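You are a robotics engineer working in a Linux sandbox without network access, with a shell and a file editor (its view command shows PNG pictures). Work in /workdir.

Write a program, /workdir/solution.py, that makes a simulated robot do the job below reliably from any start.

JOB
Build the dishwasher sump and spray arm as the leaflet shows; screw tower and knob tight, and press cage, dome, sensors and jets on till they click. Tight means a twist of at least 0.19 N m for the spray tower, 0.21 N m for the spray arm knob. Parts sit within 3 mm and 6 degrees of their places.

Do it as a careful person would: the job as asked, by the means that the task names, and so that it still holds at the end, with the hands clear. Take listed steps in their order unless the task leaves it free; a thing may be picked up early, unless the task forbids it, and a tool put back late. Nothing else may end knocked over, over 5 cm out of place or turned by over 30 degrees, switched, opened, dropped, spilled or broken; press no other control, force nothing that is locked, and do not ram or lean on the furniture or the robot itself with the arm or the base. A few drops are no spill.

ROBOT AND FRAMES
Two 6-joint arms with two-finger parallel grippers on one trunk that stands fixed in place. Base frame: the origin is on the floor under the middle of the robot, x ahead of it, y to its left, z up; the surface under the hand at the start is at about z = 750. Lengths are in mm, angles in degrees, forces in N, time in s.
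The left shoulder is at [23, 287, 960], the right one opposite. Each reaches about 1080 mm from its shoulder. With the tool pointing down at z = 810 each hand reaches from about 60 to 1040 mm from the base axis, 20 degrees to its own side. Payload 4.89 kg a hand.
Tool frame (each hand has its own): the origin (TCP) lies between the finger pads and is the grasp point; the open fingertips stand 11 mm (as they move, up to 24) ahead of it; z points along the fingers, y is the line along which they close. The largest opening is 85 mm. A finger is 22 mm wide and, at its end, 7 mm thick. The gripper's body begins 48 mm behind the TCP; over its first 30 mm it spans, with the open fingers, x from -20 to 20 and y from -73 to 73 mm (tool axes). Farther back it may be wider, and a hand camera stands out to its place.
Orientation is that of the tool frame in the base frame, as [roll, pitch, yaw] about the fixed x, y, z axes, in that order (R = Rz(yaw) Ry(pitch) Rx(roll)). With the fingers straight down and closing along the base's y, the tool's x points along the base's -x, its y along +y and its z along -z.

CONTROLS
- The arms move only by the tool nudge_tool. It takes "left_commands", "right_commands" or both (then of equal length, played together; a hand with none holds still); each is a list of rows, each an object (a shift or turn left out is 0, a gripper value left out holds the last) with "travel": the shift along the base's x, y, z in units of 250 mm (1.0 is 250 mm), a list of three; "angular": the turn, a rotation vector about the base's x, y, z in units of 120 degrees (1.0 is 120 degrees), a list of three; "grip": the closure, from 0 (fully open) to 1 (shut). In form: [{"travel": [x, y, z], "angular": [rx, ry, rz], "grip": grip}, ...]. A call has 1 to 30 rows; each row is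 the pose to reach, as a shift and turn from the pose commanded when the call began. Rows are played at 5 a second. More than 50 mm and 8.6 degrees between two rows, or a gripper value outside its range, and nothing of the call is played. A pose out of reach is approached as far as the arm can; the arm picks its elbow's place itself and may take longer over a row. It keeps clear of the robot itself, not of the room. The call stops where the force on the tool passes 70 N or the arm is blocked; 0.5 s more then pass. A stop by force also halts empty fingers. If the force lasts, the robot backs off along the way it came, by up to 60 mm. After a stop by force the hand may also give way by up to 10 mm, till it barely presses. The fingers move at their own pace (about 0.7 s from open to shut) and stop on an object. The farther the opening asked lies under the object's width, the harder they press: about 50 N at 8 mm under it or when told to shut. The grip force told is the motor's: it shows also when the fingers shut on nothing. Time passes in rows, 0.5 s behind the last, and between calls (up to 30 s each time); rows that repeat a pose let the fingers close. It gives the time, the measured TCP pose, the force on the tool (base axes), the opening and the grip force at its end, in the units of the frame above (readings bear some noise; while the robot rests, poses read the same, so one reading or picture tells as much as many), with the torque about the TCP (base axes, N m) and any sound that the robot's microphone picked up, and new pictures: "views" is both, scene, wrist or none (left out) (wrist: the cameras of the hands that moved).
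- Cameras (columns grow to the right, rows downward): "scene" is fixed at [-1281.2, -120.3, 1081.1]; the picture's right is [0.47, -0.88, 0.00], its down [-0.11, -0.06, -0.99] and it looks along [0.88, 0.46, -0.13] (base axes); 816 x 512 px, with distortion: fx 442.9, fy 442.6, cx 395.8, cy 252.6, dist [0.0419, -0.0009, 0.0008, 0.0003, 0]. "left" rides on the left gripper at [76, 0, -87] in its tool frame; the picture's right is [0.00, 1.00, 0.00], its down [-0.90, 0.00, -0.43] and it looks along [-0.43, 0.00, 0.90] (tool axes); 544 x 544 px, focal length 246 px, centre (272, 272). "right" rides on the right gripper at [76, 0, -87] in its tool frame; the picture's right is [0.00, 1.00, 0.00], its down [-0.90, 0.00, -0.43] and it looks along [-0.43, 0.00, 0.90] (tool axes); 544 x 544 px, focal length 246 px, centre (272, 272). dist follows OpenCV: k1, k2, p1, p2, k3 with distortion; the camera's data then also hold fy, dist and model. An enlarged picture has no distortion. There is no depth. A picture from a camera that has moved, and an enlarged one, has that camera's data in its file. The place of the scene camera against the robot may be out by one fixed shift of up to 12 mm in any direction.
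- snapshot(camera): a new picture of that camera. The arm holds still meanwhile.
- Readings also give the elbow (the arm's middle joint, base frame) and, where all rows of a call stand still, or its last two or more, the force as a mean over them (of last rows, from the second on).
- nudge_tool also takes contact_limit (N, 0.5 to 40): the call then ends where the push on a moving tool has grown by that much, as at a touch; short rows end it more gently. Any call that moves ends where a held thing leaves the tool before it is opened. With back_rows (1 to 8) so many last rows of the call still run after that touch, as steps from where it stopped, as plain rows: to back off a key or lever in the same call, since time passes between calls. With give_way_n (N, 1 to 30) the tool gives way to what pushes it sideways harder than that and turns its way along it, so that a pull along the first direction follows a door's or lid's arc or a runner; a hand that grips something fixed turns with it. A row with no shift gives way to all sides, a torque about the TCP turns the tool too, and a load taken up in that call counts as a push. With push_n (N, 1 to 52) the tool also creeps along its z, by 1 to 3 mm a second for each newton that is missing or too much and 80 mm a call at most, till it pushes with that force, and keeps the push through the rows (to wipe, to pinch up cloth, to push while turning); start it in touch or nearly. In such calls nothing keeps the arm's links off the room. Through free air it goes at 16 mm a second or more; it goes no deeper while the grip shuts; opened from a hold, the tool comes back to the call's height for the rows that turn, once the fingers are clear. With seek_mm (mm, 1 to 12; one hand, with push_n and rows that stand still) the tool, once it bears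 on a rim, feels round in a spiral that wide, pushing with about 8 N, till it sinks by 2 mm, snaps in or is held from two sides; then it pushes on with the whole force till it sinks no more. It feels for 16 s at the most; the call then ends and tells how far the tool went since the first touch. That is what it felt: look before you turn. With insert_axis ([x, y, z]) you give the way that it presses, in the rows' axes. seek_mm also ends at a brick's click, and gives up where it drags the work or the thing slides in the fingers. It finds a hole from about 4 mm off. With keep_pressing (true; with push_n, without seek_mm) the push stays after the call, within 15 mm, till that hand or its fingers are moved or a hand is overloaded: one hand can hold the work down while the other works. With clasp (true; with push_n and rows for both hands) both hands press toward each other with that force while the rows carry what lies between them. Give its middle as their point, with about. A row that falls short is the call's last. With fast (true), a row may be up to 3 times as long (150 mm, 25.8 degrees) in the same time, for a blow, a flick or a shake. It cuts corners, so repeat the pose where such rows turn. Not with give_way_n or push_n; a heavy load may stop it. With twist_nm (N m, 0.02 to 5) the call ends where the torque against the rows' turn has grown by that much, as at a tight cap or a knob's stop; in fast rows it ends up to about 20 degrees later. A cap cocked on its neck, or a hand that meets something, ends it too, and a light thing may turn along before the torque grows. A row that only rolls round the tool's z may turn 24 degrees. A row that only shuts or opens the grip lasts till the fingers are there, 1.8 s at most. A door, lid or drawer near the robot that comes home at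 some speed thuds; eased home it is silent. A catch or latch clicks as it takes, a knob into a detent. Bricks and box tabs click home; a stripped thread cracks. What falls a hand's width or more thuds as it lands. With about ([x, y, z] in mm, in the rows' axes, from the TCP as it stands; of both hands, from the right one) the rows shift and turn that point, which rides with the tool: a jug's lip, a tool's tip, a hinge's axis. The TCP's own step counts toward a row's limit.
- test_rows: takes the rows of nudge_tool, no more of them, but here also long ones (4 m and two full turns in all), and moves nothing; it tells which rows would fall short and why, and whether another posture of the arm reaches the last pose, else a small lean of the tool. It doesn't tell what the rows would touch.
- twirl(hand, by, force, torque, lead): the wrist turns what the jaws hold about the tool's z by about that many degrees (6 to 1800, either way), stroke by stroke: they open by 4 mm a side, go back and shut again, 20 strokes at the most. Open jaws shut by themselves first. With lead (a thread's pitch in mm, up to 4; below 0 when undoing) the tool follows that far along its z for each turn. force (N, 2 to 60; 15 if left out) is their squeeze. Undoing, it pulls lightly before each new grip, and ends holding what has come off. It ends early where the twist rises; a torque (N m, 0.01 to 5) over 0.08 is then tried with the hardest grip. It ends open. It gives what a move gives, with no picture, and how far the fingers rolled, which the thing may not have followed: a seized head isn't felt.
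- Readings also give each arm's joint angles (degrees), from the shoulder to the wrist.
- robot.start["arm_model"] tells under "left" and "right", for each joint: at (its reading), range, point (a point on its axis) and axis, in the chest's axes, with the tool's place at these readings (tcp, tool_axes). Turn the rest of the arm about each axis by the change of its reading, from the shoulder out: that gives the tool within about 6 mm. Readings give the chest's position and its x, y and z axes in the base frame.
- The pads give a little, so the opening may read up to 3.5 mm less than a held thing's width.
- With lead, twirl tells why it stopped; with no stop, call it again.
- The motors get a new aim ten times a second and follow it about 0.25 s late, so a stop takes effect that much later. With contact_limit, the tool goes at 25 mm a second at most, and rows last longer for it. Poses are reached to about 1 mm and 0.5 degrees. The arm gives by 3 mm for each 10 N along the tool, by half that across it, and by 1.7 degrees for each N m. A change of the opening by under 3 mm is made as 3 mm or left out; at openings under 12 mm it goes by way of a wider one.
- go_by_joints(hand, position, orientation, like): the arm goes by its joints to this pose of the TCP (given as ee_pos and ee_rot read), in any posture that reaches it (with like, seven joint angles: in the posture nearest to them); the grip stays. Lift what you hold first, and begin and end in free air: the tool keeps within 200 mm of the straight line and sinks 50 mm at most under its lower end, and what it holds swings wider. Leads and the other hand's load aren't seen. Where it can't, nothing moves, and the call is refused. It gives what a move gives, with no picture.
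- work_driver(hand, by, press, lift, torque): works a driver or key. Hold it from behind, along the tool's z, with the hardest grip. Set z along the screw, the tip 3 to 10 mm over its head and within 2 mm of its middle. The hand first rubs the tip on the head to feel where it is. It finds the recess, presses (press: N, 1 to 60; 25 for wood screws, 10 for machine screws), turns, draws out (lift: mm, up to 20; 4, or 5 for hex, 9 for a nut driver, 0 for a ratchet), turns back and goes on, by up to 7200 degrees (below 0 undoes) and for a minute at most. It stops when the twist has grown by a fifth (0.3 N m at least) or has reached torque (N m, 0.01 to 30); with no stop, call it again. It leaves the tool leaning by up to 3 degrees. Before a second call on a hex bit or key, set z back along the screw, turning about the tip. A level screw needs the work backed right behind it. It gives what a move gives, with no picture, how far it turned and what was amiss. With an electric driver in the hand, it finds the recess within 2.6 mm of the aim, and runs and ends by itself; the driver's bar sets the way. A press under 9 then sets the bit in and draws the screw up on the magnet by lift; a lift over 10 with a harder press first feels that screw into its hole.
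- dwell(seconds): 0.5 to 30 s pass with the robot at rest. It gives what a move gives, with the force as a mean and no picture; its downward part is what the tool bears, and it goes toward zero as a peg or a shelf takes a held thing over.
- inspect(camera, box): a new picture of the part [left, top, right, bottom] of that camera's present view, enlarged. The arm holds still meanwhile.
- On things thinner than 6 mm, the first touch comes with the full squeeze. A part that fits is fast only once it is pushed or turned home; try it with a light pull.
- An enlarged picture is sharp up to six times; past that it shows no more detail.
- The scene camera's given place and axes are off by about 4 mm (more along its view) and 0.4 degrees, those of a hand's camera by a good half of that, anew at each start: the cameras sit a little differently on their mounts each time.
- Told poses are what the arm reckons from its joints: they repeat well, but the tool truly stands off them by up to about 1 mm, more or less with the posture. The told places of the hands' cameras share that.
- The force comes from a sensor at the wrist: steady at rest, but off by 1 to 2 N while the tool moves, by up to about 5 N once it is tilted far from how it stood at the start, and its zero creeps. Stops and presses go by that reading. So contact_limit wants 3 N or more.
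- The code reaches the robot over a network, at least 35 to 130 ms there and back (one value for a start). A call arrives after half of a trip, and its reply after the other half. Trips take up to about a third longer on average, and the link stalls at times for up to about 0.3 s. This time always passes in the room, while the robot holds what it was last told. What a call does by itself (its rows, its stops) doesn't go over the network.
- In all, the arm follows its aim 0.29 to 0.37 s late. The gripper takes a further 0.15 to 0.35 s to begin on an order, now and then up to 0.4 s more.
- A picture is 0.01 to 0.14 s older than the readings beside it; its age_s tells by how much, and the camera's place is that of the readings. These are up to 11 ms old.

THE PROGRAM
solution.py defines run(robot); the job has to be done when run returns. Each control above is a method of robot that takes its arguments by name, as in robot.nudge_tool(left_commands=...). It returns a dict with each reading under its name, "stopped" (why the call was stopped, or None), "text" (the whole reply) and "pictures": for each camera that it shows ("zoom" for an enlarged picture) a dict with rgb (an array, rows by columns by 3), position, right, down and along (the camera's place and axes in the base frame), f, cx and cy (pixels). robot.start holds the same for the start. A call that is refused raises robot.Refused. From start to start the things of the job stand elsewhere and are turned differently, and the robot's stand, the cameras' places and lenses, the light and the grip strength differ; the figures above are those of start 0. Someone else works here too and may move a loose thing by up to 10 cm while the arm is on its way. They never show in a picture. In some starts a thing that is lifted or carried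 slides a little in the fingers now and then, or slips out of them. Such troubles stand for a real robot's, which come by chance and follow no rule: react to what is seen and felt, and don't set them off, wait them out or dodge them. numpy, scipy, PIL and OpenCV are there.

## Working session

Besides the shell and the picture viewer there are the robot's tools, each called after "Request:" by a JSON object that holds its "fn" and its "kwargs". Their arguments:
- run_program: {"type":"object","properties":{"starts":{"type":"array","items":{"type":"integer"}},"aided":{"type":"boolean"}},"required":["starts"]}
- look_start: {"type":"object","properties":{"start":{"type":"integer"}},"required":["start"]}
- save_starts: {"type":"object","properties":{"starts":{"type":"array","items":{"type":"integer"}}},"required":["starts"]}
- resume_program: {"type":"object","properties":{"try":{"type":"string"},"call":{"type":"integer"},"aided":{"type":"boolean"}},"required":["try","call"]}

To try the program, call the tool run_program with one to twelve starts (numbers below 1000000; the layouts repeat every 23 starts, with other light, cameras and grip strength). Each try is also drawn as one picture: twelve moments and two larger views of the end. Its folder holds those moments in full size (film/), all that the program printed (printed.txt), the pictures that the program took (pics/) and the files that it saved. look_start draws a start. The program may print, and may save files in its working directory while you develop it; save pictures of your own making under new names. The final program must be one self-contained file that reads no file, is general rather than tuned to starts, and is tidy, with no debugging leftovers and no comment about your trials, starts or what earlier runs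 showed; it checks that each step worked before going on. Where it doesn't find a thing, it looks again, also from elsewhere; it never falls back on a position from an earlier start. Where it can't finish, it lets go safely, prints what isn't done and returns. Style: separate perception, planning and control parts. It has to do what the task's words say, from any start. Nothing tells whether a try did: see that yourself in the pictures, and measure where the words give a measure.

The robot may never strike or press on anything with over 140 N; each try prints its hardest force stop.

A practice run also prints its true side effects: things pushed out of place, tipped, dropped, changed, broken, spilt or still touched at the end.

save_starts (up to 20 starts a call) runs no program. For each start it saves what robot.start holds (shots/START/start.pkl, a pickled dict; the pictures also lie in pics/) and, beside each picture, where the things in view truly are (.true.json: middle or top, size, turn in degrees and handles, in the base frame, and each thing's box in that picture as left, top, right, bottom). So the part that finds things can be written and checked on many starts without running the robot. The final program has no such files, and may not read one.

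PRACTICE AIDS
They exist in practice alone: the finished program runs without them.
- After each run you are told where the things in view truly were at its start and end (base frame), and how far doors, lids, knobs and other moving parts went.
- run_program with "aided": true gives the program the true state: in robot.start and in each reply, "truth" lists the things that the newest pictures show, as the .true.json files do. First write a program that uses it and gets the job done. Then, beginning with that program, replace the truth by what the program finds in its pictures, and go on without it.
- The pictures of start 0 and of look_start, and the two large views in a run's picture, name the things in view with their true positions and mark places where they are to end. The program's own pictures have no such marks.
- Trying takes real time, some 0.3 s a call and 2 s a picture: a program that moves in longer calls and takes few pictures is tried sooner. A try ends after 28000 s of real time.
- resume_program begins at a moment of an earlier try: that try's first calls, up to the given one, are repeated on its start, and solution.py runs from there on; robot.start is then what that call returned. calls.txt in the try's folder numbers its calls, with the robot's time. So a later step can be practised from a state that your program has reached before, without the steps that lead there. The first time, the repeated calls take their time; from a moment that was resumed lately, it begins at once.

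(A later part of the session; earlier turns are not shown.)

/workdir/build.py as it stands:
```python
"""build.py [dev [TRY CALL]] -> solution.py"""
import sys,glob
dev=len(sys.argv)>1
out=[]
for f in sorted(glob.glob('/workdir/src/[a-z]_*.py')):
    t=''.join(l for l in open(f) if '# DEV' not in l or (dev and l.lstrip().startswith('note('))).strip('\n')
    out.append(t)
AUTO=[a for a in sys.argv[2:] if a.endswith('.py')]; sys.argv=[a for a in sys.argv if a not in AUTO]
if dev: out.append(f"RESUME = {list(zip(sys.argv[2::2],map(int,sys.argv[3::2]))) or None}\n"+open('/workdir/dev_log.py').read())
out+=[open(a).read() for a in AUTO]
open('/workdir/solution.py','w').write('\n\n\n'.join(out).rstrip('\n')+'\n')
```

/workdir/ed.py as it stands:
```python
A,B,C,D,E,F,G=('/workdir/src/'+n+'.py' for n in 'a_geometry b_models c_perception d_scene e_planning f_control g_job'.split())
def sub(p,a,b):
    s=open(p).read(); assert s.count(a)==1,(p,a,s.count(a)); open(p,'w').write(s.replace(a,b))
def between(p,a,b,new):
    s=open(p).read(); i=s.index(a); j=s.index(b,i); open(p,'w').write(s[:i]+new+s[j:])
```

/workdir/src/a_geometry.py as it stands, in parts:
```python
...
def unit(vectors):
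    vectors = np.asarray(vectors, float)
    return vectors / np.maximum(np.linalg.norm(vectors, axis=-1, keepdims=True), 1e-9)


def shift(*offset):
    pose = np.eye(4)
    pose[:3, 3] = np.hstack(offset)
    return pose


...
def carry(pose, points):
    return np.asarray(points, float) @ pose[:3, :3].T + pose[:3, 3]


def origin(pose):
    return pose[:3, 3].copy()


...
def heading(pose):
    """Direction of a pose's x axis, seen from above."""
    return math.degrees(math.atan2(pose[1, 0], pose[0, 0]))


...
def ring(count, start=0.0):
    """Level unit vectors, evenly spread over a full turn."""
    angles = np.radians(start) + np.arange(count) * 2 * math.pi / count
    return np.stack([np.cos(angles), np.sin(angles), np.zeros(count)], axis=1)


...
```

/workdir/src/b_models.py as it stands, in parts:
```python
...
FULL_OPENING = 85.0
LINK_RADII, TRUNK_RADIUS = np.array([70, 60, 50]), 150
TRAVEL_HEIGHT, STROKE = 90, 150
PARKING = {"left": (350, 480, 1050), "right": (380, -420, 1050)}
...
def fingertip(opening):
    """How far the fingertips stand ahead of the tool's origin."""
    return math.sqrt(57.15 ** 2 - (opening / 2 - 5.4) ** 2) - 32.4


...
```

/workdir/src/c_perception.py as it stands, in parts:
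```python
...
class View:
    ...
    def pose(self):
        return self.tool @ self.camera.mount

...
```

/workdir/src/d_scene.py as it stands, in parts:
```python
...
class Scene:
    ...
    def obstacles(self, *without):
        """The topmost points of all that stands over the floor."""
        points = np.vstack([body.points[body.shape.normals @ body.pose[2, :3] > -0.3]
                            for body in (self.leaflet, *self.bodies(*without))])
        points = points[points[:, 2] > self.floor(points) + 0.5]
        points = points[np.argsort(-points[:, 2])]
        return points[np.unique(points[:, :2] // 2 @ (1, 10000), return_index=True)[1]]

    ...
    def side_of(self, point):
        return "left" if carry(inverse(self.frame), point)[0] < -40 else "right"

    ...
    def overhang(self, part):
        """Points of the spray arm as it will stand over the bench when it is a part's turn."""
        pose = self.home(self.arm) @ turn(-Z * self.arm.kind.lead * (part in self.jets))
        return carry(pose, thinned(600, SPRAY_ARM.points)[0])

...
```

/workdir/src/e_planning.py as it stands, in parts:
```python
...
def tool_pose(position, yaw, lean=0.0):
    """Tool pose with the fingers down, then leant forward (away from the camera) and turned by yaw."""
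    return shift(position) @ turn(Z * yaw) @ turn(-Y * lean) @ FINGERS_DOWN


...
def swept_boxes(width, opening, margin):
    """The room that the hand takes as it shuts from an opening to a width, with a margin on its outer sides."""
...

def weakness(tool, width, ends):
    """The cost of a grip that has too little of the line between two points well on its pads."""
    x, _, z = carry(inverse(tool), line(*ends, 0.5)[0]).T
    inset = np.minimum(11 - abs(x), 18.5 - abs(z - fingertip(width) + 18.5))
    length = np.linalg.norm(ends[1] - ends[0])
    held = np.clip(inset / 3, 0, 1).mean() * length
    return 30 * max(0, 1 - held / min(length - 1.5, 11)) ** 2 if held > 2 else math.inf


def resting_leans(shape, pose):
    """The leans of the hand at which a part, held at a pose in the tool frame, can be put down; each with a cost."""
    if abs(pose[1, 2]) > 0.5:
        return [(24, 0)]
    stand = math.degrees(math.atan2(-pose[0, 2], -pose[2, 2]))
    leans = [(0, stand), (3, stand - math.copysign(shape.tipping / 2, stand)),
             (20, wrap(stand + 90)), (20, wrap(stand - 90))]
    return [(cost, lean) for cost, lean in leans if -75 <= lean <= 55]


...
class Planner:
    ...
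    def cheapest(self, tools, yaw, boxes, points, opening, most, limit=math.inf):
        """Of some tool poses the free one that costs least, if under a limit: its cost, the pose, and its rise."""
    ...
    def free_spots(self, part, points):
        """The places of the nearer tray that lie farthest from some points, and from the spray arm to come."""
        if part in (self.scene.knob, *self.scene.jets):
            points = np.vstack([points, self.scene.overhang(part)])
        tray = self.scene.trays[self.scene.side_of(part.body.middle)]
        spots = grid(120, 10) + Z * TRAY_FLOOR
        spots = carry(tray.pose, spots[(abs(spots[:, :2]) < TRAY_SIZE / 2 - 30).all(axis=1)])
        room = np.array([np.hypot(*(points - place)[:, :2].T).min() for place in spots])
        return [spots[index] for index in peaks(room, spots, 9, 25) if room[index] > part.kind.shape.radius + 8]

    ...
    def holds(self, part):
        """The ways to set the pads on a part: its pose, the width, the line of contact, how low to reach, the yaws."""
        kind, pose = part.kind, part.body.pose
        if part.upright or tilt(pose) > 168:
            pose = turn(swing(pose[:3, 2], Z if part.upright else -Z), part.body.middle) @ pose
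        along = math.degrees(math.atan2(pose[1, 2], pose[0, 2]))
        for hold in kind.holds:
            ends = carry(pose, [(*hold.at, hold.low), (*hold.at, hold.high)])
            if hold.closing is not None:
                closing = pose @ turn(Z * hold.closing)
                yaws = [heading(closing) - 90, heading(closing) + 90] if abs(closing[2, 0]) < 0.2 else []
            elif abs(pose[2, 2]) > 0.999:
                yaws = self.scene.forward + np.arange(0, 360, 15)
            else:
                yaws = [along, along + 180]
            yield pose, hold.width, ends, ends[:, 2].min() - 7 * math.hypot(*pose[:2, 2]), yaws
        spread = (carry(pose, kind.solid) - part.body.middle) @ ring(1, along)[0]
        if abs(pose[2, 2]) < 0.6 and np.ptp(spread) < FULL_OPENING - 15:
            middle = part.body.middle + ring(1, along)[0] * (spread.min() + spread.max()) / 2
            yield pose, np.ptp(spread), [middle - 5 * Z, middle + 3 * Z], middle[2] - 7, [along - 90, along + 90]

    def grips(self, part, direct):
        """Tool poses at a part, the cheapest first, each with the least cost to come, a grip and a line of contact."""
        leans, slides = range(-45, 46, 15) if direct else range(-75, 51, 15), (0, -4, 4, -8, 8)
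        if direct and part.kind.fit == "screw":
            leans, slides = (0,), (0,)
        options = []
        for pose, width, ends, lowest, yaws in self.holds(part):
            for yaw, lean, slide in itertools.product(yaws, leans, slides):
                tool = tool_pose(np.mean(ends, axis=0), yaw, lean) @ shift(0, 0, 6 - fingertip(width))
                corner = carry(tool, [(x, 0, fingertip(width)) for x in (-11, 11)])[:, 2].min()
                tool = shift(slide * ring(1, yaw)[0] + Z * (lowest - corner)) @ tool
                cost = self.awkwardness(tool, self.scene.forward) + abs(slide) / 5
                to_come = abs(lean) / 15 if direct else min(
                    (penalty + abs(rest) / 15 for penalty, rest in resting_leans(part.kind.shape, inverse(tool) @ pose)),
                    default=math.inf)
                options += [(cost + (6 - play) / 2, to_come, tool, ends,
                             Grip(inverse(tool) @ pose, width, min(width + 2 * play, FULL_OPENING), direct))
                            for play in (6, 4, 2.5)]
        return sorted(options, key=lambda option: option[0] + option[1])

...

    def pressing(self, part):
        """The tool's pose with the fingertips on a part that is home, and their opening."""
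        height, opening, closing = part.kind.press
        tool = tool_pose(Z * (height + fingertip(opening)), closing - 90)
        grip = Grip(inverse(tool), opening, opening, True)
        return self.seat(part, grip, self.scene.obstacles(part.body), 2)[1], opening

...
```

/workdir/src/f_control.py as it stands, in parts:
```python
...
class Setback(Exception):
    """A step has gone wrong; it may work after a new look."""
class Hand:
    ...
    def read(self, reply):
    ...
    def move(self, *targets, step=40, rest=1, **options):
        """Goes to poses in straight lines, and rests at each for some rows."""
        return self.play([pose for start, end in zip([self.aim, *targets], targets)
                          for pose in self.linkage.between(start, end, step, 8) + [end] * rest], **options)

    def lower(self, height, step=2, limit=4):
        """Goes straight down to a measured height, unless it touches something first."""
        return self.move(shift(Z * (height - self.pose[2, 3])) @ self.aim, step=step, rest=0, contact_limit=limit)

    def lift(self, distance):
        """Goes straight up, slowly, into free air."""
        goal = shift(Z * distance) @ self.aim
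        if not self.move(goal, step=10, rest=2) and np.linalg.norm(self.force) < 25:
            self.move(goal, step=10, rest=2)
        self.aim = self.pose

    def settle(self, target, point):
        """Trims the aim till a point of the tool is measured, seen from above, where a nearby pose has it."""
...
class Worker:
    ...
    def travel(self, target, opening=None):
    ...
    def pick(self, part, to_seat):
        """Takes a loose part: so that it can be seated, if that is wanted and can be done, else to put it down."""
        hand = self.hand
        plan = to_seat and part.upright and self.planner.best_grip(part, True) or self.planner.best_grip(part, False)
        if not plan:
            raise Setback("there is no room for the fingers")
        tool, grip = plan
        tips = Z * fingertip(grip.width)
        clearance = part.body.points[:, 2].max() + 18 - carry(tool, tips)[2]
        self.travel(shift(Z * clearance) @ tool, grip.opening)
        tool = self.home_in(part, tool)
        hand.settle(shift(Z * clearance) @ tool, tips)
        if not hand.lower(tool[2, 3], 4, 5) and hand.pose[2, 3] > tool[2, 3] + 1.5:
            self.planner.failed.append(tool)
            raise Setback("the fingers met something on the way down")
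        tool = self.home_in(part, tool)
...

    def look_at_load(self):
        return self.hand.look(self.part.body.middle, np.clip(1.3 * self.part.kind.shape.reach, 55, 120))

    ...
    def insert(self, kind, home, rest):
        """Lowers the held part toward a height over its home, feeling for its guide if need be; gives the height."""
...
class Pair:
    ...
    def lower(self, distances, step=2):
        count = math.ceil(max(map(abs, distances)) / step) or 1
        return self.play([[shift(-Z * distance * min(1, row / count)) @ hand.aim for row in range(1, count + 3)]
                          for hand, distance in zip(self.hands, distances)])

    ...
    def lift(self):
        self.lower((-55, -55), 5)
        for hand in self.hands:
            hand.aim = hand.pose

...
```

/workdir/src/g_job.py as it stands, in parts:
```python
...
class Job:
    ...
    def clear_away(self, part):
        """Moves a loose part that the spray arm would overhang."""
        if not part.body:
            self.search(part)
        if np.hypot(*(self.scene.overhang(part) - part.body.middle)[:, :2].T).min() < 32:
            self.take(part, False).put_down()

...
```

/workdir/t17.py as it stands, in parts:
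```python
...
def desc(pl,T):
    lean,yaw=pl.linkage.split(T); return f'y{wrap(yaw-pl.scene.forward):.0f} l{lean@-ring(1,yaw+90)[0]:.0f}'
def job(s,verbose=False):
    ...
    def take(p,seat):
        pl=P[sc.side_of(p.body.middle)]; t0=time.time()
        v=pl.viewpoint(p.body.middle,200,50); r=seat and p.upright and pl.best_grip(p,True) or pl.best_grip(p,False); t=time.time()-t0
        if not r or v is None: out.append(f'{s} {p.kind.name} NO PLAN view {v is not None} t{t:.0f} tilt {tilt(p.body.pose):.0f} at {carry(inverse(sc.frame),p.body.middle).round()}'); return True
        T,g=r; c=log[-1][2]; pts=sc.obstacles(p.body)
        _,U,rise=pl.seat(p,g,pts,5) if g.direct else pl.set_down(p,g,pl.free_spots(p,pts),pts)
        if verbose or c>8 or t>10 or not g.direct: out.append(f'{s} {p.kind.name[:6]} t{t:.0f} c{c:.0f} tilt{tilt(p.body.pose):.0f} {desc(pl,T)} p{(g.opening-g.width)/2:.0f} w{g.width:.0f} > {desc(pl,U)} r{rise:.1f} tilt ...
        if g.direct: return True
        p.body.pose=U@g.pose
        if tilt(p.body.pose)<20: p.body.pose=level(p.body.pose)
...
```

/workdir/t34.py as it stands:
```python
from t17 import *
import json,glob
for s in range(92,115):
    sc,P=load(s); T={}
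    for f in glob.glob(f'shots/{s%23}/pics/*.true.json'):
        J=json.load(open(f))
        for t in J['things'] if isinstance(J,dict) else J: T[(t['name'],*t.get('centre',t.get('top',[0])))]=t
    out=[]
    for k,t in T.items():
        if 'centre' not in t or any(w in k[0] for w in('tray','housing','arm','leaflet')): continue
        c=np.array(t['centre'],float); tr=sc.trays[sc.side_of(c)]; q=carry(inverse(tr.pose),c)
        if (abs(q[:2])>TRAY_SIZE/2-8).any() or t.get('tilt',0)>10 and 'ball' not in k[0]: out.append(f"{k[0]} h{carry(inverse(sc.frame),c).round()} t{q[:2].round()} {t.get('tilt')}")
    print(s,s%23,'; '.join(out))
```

View /workdir/tmp/o.png

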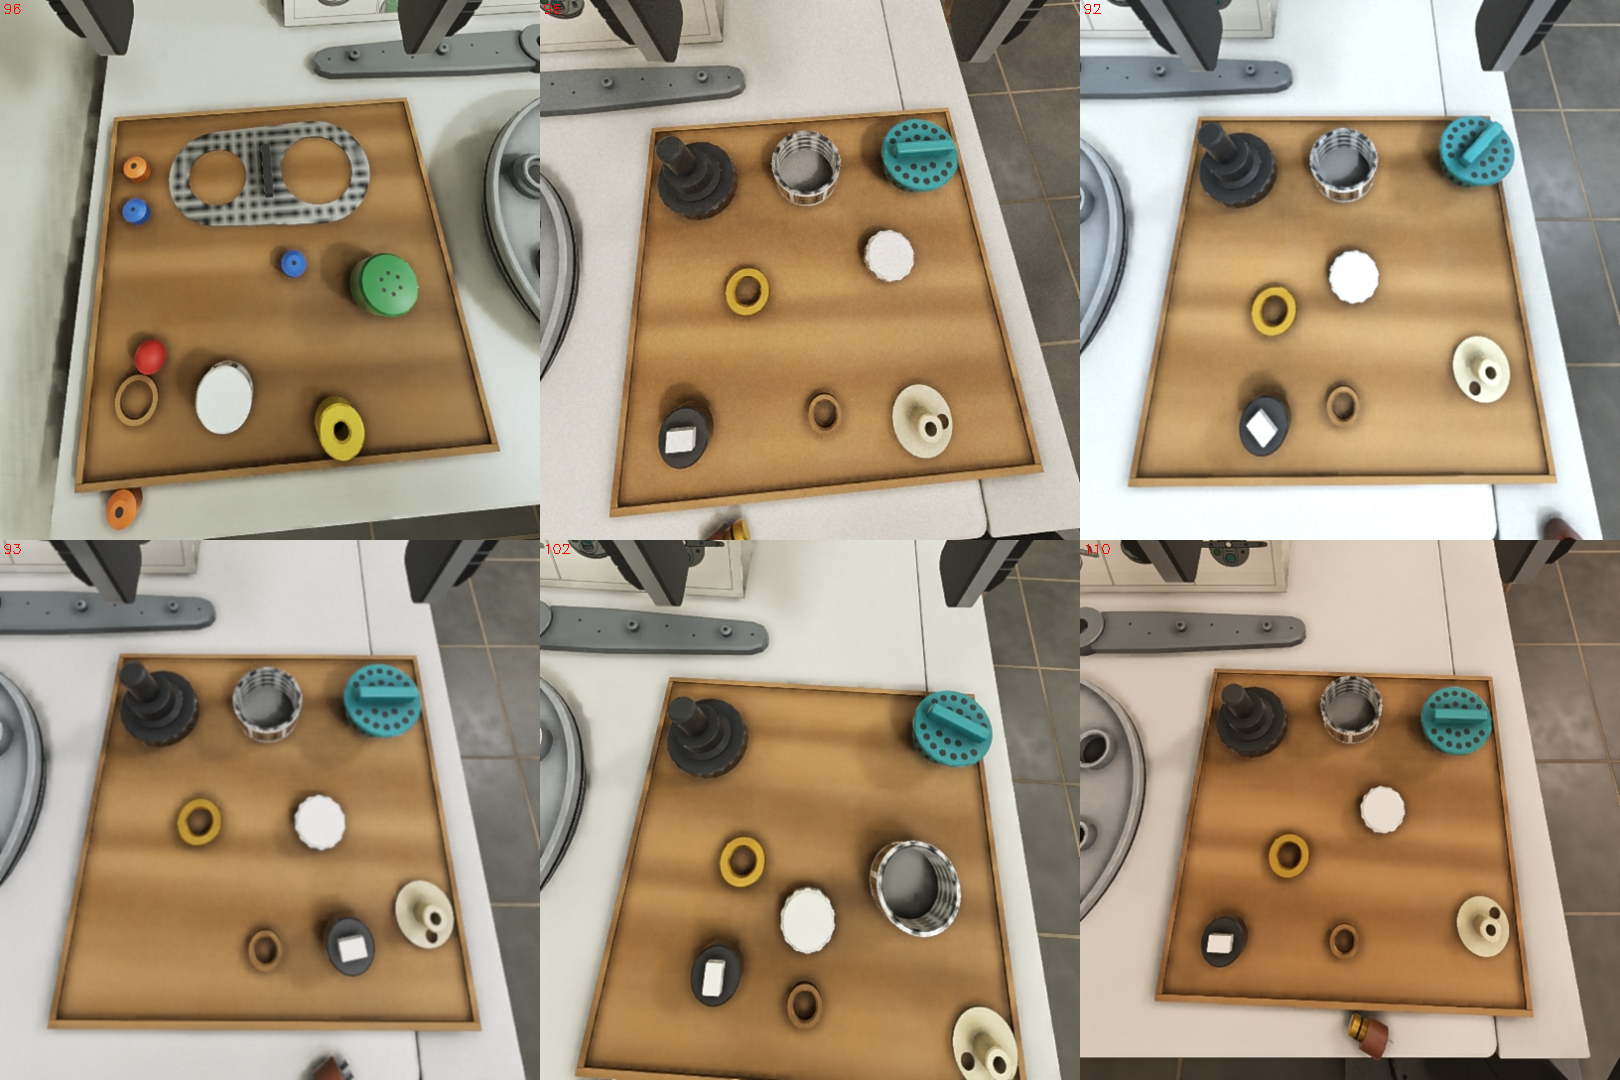

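```bash
cd /workdir && export OMP_NUM_THREADS=1 OPENBLAS_NUM_THREADS=1; sed -n 1,135p src/a_geometry.py
```

```text
"""Builds the dishwasher sump and spray arm, step by step as the leaflet shows.

The file has five parts: geometry, models of the things, perception (hand cameras only),
planning (grips, viewpoints, clearance) and control, followed by the job itself.
Lengths are in mm, angles in degrees, forces in N; poses are 4 x 4 matrices.
"""
import itertools
import math
from dataclasses import dataclass, replace

import cv2
import numpy as np
from scipy.optimize import linear_sum_assignment
from scipy.spatial.transform import Rotation

# ======================================================================================
# Geometry
# ======================================================================================

X, Y, Z = np.eye(3)


def unit(vectors):
    vectors = np.asarray(vectors, float)
    return vectors / np.maximum(np.linalg.norm(vectors, axis=-1, keepdims=True), 1e-9)


def shift(*offset):
    pose = np.eye(4)
    pose[:3, 3] = np.hstack(offset)
    return pose


def turn(vector, about=None):
    """Pose that turns by a rotation vector, about the origin or a given point."""
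    pose = np.eye(4)
    pose[:3, :3] = cv2.Rodrigues(np.radians(np.asarray(vector, float)))[0]
    if about is not None:
        pose[:3, 3] = about - pose[:3, :3] @ about
    return pose


def inverse(pose):
    return np.linalg.inv(pose)


def carry(pose, points):
    return np.asarray(points, float) @ pose[:3, :3].T + pose[:3, 3]


def origin(pose):
    return pose[:3, 3].copy()


def rotation_vector(pose):
    return Rotation.from_matrix(pose[:3, :3]).as_rotvec(degrees=True)


def heading(pose):
    """Direction of a pose's x axis, seen from above."""
    return math.degrees(math.atan2(pose[1, 0], pose[0, 0]))


def tilt(pose):
    """Angle between a pose's z axis and the vertical."""
    return math.degrees(math.acos(np.clip(pose[2, 2], -1, 1)))


def wrap(angle, period=360):
    return (angle + period / 2) % period - period / 2


def swing(start, end):
    """Rotation vector of the shortest turn from one direction to another."""
    axis = np.cross(start, end)
    if np.linalg.norm(axis) < 1e-9:
        axis = np.cross(start, X if abs(start[0]) < 0.9 else Y)
    return unit(axis) * math.degrees(math.acos(np.clip(np.dot(start, end), -1, 1)))


def level(pose):
    """The same pose with its z axis swung to the vertical."""
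    return turn(swing(pose[:3, 2], Z), origin(pose)) @ pose


def ring(count, start=0.0):
    """Level unit vectors, evenly spread over a full turn."""
    angles = np.radians(start) + np.arange(count) * 2 * math.pi / count
    return np.stack([np.cos(angles), np.sin(angles), np.zeros(count)], axis=1)


def line(start, end, step):
    """Points along a line, the ends left out, and the line's direction at each."""
    count = max(1, round(np.linalg.norm(end - start) / step))
    points = start + (np.arange(count)[:, None] + 0.5) / count * (end - start)
    return points, np.tile(unit(end - start), (count, 1))


def circle(centre, radius, step):
    """Points of a level circle and its tangents."""
    spokes = ring(int(np.clip(2 * math.pi * radius / step, 12, 160)))
    return centre + radius * spokes, np.cross(Z, spokes)


def stacked(pairs):
    """Joins a list of (points, directions)."""
    return tuple(np.vstack(column) for column in zip(*pairs))


class Lathe:
    """Solid of revolution about a vertical axis.

    The outline lists (radius, height) from the foot up. A bore (radius, from, to) is hollow,
    and widens at its upper end by the chamfer.
    """

    def __init__(self, colour, outline, at=(0, 0), bore=None, chamfer=0):
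        self.colour, self.bore, self.chamfer = colour, bore, chamfer
        self.radii, self.heights = np.array(outline, float).T
        self.foot = np.array([*at, 0.0])
        self.centre = self.foot + Z * (self.heights[0] + self.heights[-1]) / 2
        self.reach = math.hypot(self.radii.max(), np.ptp(self.heights) / 2)

    def contains(self, points, skin):
        radius = np.hypot(points[..., 0] - self.foot[0], points[..., 1] - self.foot[1])
        height = points[..., 2]
        inside = (radius < np.interp(height, self.heights, self.radii) - skin) \
            & (height > self.heights[0] + skin) & (height < self.heights[-1] - skin)
        if self.bore:
            width, low, high = self.bore
            width = width + np.clip(height - high + self.chamfer, 0, self.chamfer)
            inside &= (radius > width + skin) | (height < low - skin) | (height > high + skin)
        return inside

    def edges(self, eye, step):
```

```bash
cd /workdir && export OMP_NUM_THREADS=1 OPENBLAS_NUM_THREADS=1; cat > tmp/e1.py <<'E'
import sys; sys.path.insert(0,'/workdir')
from ed import *
between(E,"        spread = (carry(pose, kind.solid) - part.body.middle) @ ring(1, along)[0]","    def grips(self",
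'''        for closing in along + np.arange(-30, 31, 15) if abs(pose[2, 2]) < 0.6 else ():
            spread = (carry(pose, kind.solid) - part.body.middle) @ ring(1, closing)[0]
            middle = part.body.middle + ring(1, closing)[0] * (spread.min() + spread.max()) / 2
            if np.ptp(spread) < FULL_OPENING - 15:
                yield pose, np.ptp(spread), [middle - 5 * Z, middle + 3 * Z], middle[2] - 7, closing + np.array([-90, 90])

''')
sub(E,"        return [(24, 0)]\n","        return [(24 + 4 * math.hypot(pose[0, 2], pose[2, 2]), 0)]\n")
sub(E,'''def weakness(''','''def room_at(place, points):
    """The distance from a place to the nearest of some points, seen from above."""
    return np.hypot(*(points - place)[:, :2].T).min()


def weakness(''')
sub(E,"np.array([np.hypot(*(points - place)[:, :2].T).min() for place in spots])","np.array([room_at(place, points) for place in spots])")
sub(G,"np.hypot(*(self.scene.overhang(part) - part.body.middle)[:, :2].T).min() < 32","room_at(part.body.middle, self.scene.overhang(part)) < 32")
sub(E,'''    def pressing(self, part):''','''    def shoving(self, part):
        """The pose from which the shut fingers can push a cramped part toward the housing, and the way; or None."""
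        scene, middle = self.scene, part.body.middle
        points, steps = scene.obstacles(part.body), np.linspace(0, 1, 12)
        points = points[np.linalg.norm((points - middle)[:, :2], axis=1) < 200]
        bearings = heading(scene.trays[scene.side_of(middle)].pose) + np.arange(0, 360, 15)
        for bearing in sorted(bearings, key=lambda angle: ring(1, angle)[0] @ (middle - origin(scene.frame)))[:12]:
            ahead = ring(1, bearing)[0]
            behind = ahead * (((part.body.points - middle) @ ahead).min() - 19) - 3 * Z
            way = ahead * SHOVE
            if min(room_at(middle + step * way, points) for step in steps[2:]) < part.kind.shape.radius - 1:
                continue
            tools = [tool_pose(middle + behind + slide * np.cross(Z, ahead), bearing + 180, lean) @ shift(-Z * fingertip(0))
                     for slide in (0, -4, 4) for lean in (0, 15, 30)]
            passed = np.vstack([part.body.points, *(points - step * way for step in steps)])
            _, tool, rise = self.cheapest(tools, scene.forward, swept_boxes(0, 1, 2), passed, 0, 5)
            if tool is not None:
                return shift(Z * rise) @ tool, way
        return None

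    def pressing(self, part):''')
sub(B,"TRAVEL_HEIGHT, STROKE = 90, 150","TRAVEL_HEIGHT, STROKE, SHOVE = 90, 150, 60")
sub(F,'''        if not plan:
            raise Setback("there is no room for the fingers")
''','''        if not plan:
            self.shove(part)
            raise Setback("there was no room for the fingers")
''')
sub(F,'''    def look_at_load(self):''','''    def shove(self, part):
        """Pushes a part that cannot be taken where it is to a place with more room, if there is a way."""
        hand, plan = self.hand, self.planner.shoving(part)
        if plan:
            tool, way = plan
            self.travel(shift(Z * 40) @ tool, 0)
            hand.settle(shift(Z * 40) @ tool, Z * fingertip(0))
            if hand.lower(tool[2, 3], 4, 5):
                hand.move(shift(way) @ hand.aim, step=4, contact_limit=5)
                part.body.pose = shift(0.9 * (origin(hand.pose) - origin(tool)) * (1, 1, 0)) @ part.body.pose
                hand.move(shift(-4 * unit(way)) @ hand.aim)
            hand.lift(40)

    def look_at_load(self):''')
E
python3 tmp/e1.py; python3 - <<'E'
import re
s=open('/workdir/t17.py').read()
s=s.replace("        if not r or v is None:","""        if not r:
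            q=pl.shoving(p); out.append(f'{s} {p.kind.name} SHOVE '+(f'{desc(pl,q[0])} tip {(carry(q[0],Z*fingertip(0))-p.body.middle).round(1)} way {(q[1]@sc.frame[:3,:3]).round()}' if q else 'none'))
            if q: p.body.pose=shift(.9*q[1])@p.body.pose; return
        if not r or v is None:""")
open('/workdir/t17.py','w').write(s)
E
ls -la tmp/scene9*.pkl tmp/scene10*.pkl | awk '{print $8,$9}' | tr '\n' ' '; (time timeout 560 python3 t17.py 96 100 110 95 97 104 109 105) 2>&1 | cut -c1-150
```

```text
06:35 tmp/scene100.pkl 06:33 tmp/scene101.pkl 06:34 tmp/scene102.pkl 06:36 tmp/scene103.pkl 06:36 tmp/scene104.pkl 06:37 tmp/scene105.pkl 06:38 tmp/scene106.pkl 06:36 tmp/scene107.pkl 06:37 tmp/scene108.pkl 22:28 tmp/scene109.pkl 06:30 tmp/scene92.pkl 06:31 tmp/scene93.pkl 06:32 tmp/scene94.pkl 06:30 tmp/scene95.pkl 06:32 tmp/scene96.pkl 06:33 tmp/scene97.pkl 06:33 tmp/scene98.pkl 06:34 tmp/scene99.pkl 96 heat sensor missing
96 orange jet SHOVE none
96 orange jet NO PLAN view True t3 tilt 0 at [-354. -119.    8.]
100 ball t2 c13 tilt0 y-30 l-15 p2 w19 > y-30 l-15 r2.9 tilt0
100 heat s t0 c26 tilt92 y-5 l0 p6 w27 > y-60 l-0 r0.0 tilt92
100 heat s t0 c8 tilt92 y-0 l30 p6 w18 > y120 l-62 r0.0 tilt0
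100 orange t0 c0 tilt0 y0 l0 p6 w17 > y0 l0 r0.0 tilt0
110 ball t2 c10 tilt0 y45 l15 p6 w19 > y0 l15 r3.5 tilt0
110 heat s t1 c27 tilt91 y4 l0 p6 w27 > y0 l0 r0.0 tilt91
110 heat s t0 c9 tilt91 y60 l30 p6 w18 > y120 l-61 r0.0 tilt0
110 orange t0 c0 tilt0 y0 l0 p6 w17 > y0 l0 r0.0 tilt0
95 ball t1 c10 tilt0 y90 l15 p6 w19 > y0 l15 r3.5 tilt0
95 heat s t1 c27 tilt105 y-0 l0 p6 w27 > y90 l0 r0.0 tilt105
95 heat s t1 c9 tilt105 y150 l-60 p6 w18 > y0 l45 r0.0 tilt0
95 orange t0 c0 tilt0 y0 l0 p6 w17 > y0 l0 r0.0 tilt0
95 blue j t0 c0 tilt0 y0 l0 p6 w17 > y0 l0 r0.0 tilt0
97 ball t1 c10 tilt0 y75 l15 p6 w19 > y0 l15 r3.5 tilt0
97 heat s t0 c25 tilt95 y2 l0 p6 w26 > y-30 l0 r0.0 tilt95
97 heat s t1 c10 tilt95 y45 l45 p6 w18 > y90 l-50 r0.0 tilt0
97 blue j t0 c0 tilt0 y0 l0 p6 w17 > y0 l0 r0.0 tilt0
104 heat s t1 c26 tilt99 y-35 l0 p6 w26 > y-90 l-0 r0.0 tilt99
104 heat s t1 c10 tilt99 y-180 l45 p6 w18 > y-30 l-54 r0.0 tilt0
109 ball t2 c15 tilt0 y-90 l-15 p6 w19 > y0 l-15 r2.7 tilt0
109 heat s t0 c27 tilt115 y3 l0 p6 w27 > y-30 l0 r0.0 tilt115
109 heat s t3 c19 tilt115 y30 l45 p2 w18 > y120 l-62 r1.9 tilt8
105 ball t1 c9 tilt0 y90 l0 p6 w19 > y0 l0 r1.8 tilt0
105 heat s t1 c25 tilt91 y-50 l0 p6 w24 > y30 l0 r0.0 tilt91
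105 heat s t0 c8 tilt91 y120 l-60 p6 w18 > y0 l31 r0.0 tilt0

real	0m31.645s
user	1m0.680s
sys	0m0.314s
```

```bash
cd /workdir && export OMP_NUM_THREADS=1 OPENBLAS_NUM_THREADS=1; sed -i 's/for slide in (0, -4, 4) for lean in (0, 15, 30)\]/for slide in (0, -4, 4, -8, 8) for lean in (0, 15, 30)]/' src/e_planning.py; (time timeout 560 python3 t17.py 96) 2>&1 | cut -c1-150
```

```text
96 float t0 c0 tilt0 y0 l0 p6 w26 > y0 l0 r0.0 tilt0
96 ball t1 c4 tilt0 y-15 l0 p6 w19 > y0 l0 r3.5 tilt0
96 dome t0 c0 tilt0 y0 l0 p6 w37 > y-30 l0 r0.0 tilt0
96 cage t0 c0 tilt0 y0 l0 p6 w32 > y0 l0 r0.0 tilt0
96 heat sensor missing
96 turbid t0 c0 tilt0 y0 l0 p6 w28 > y1 l0 r0.0 tilt0
96 screen t0 c1 tilt0 y89 l0 p6 w40 > y-0 l0 r0.0 tilt0
96 divert t0 c1 tilt0 y0 l0 p6 w14 > y8 l0 r0.0 tilt0
96 tower t0 c0 tilt0 y0 l0 p6 w30 > y-137 l-0 r0.0 tilt0
96 fine f t1 c1 tilt0 y0 l0 p6 w48 > y0 l0 r0.0 tilt0
96 coarse t0 c1 tilt0 y89 l0 p6 w8 > y90 l0 r0.0 tilt0
96 bearin t0 c1 tilt0 y0 l0 p6 w30 > y0 l0 r0.0 tilt0
96 spray  t0 c1 tilt0 y89 l0 p6 w44 > y10 l0 r0.0 tilt0
96 knob t0 c0 tilt0 y0 l0 p6 w32 > y-137 l-0 r0.0 tilt0
96 orange t1 c6 tilt0 y45 l15 p6 w17 > y-90 l15 r0.0 tilt0
96 orange jet SHOVE y89 l15 tip [13.8 25.1 -2.9] way [60. -1.  0.]
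96 orange t0 c2 tilt0 y0 l0 p6 w17 > y90 l0 r0.0 tilt0
96 blue j t0 c1 tilt0 y75 l0 p6 w17 > y-90 l-0 r0.0 tilt0
96 blue j t1 c6 tilt0 y-45 l-15 p6 w17 > y90 l-15 r0.0 tilt0

real	0m7.719s
user	0m7.646s
sys	0m0.048s
```

```bash
cd /workdir && cat exp12.py dev_log.py
```

```text
_play=Pair.play
def _seg(self,paths,opening=None):
    if len(paths[0])<16: return _play(self,paths,opening)
    ax=origin(self.scene.home(self.scene.arm)); z=self.twist(ax)
    for i in range(0,len(paths[0]),2):
        if not _play(self,[p[i:i+2] for p in paths]): return False
        note('seg',(self.twist(ax)-z),[h.force[2] for h in self.hands])
    return True
Pair.play=_seg
import pickle, time, os
np.set_printoptions(precision=1, suppress=True, linewidth=250)
DEV = dict(job=None, calls=0, pending=None, n=0, t=0)
def _fmt(x):
    if isinstance(x, (float, np.floating)): return f'{x:.2f}'
    if isinstance(x, (tuple, list)): return '(' + ' '.join(map(_fmt, x)) + ')'
    return str(x)
_print = print
def print(*a, quiet=False):
    with open('notes.txt', 'a') as f: _print(*a, file=f)
    if not quiet and not str(a[0]).endswith('looking again'): _print(*a)
def note(*things): print(f'  [{DEV["calls"]} p{DEV["n"]}]', *map(_fmt, things), quiet=True)
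def _state(job):
    sc = job.scene
    return dict(H=sc.housing.pose, frame=sc.frame, wall=sc.wall, back=sc.back, trays={k: b.pose for k, b in sc.trays.items()},
        holders=[(k, b.pose) for k, b in zip(sc.trays, sc.holders)], busy=set(job.busy),
        parts=[(p.state, p.body and p.body.pose, p.mount, p.turned) for p in sc.parts],
        cams={k: (h.camera.mount, h.camera.grey, h.aim) for k, h in job.hands.items()},
        held={k: (w.part and sc.parts.index(w.part), w.grip and vars(w.grip), w.seen) for k, w in job.workers.items()})
def _restore(job, S):
    job.use_scene(Scene(Body(HOUSING, S['frame']))); sc = job.scene; sc.housing.pose = S['H']; sc.wall = S['wall']; job.busy = S['busy']
    sc.trays = {k: Body(TRAY, p) for k, p in S['trays'].items()}; sc.holders = [Body(HOLDERS[k][0], p) for k, p in S['holders']]
    for p, (st, pose, mount, turned) in zip(sc.parts, S['parts']):
        p.state, p.body, p.mount, p.turned = st, None if pose is None else Body(p.kind.shape, pose), mount, turned
    sc.back = S.get('back') or carry(inverse(sc.frame), sc.arm.body.middle)[1] + LEAFLET_GAP
    for k, (m, g, aim) in S['cams'].items(): h = job.hands[k]; h.camera.mount, h.camera.grey, h.aim = m, g, aim
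def _flush():
    if DEV['pending'] is None: return
    v, side = DEV['pending']; DEV['pending'] = None; job = DEV['job']
    if not job.scene: return
    with open('views.pkl', 'ab') as f:
        pickle.dump(dict(n=DEV['n'], call=DEV['calls'], side=side, tool=v.tool, opening=v.opening, mount=v.camera.mount, grey=v.camera.grey, state=_state(job), truth=DEV.get('truth'),
            pic=dict(jpg=cv2.imencode('.jpg', v.rgb[..., ::-1], [1, 95])[1], f=v.focal, cx=v.centre[0] + .5, cy=v.centre[1] + .5)), f)
class _Robot:
    def __init__(s, r):
        s.r = r; s.start = r.start; s.Refused = r.Refused
        global RESUME
        if RESUME:
            now = r.dwell(seconds=0.5)
            RESUME = min(RESUME, key=lambda c: sum(np.linalg.norm(origin(v[2]) - now[k + '_ee_pos']) for k, v in pickle.load(open(f'/workdir/runs/{c[0]}/state{c[1]}.pkl', 'rb'))['cams'].items()))
            first = pickle.load(open(f'/workdir/runs/{RESUME[0]}/start.pkl', 'rb')); DEV['calls'] = RESUME[1] + 1; note('resumed', RESUME)
            s.start = {**first, **{k: v for k, v in now.items() if k.startswith(('left_', 'right_'))}}
        pickle.dump(s.start, open('start.pkl', 'wb'))
    def __getattr__(s, name):
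        def call(**k):
            _flush(); DEV['calls'] += 1; rep = getattr(s.r, name)(**k)
            if 'truth' in rep:
                DEV['truth'] = rep['truth']; T = {t['name']: t for t in rep['truth']}; h = T.get('sump housing'); DEV['h'] = h = h or DEV.get('h')
                ys = {n[-5:]: round(wrap(T[n]['yaw'] - h['yaw'])) for n in ('spray tower', 'spray arm knob', 'lower spray arm') if h and n in T and T[n]['centre'][2] > 830}
                if any(DEV.setdefault('ys', {}).get(k) != v for k, v in ys.items()): DEV['ys'].update(ys); note('TRUE', ys, h['yaw'])
            if name != 'inspect':
                DEV['t'] = rep.get('t', 0)
                for l in rep['text'].split('\n'):
                    if not l.startswith(('t:', 'left_', 'right_', 'chest', 'head pan')) and 'joints allow' not in l and 'as much as was asked' not in l and 'amount asked' not in l and l.strip(): note('>>', l[:230])
            return rep
        return call
_look = Hand.look
def look(self, *a):
    v = _look(self, *a); DEV['n'] += 1; DEV['pending'] = (v, self.side); return v
Hand.look = look
_init = Job.__init__
def init(self, robot): DEV['job'] = self; _init(self, robot)
Job.__init__ = init
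_persist = Job.persist
def persist(self, what, step, *a):
    if RESUME and (what == 'looking over the bench' or (a and isinstance(a[0], Part) and (a[0].state == 'done' or a[0].state == 'seated' and a[0].kind.fit == 'jet')) or (what.startswith('making room') and self.scene.arm.state != 'loose') or (a and isinstance(a[0], list) and a[0][0].state == 'done')): return
    print(f'== {what} call {DEV["calls"]} t {DEV["t"]} cpu {time.process_time():.0f}', quiet=True)
    pickle.dump(_state(self), open(f'state{DEV["calls"]}.pkl', 'wb'))
    return _persist(self, what, step, *a)
Job.persist = persist
_set_up = Job.set_up
def set_up(self):
    if not RESUME: return _set_up(self)
    _restore(self, pickle.load(open(f'/workdir/runs/{RESUME[0]}/state{RESUME[1]}.pkl', 'rb')))
Job.set_up = set_up
_run = run
def run(robot):
    try: _run(_Robot(robot))
    finally: _flush(); print('calls', DEV['calls'], 't', DEV['t'], 'cpu', round(time.process_time()))
```

```bash
cd /workdir && python3 build.py dev && python3 -c "import ast;ast.parse(open('solution.py').read())"
```

```text
(no output)
```

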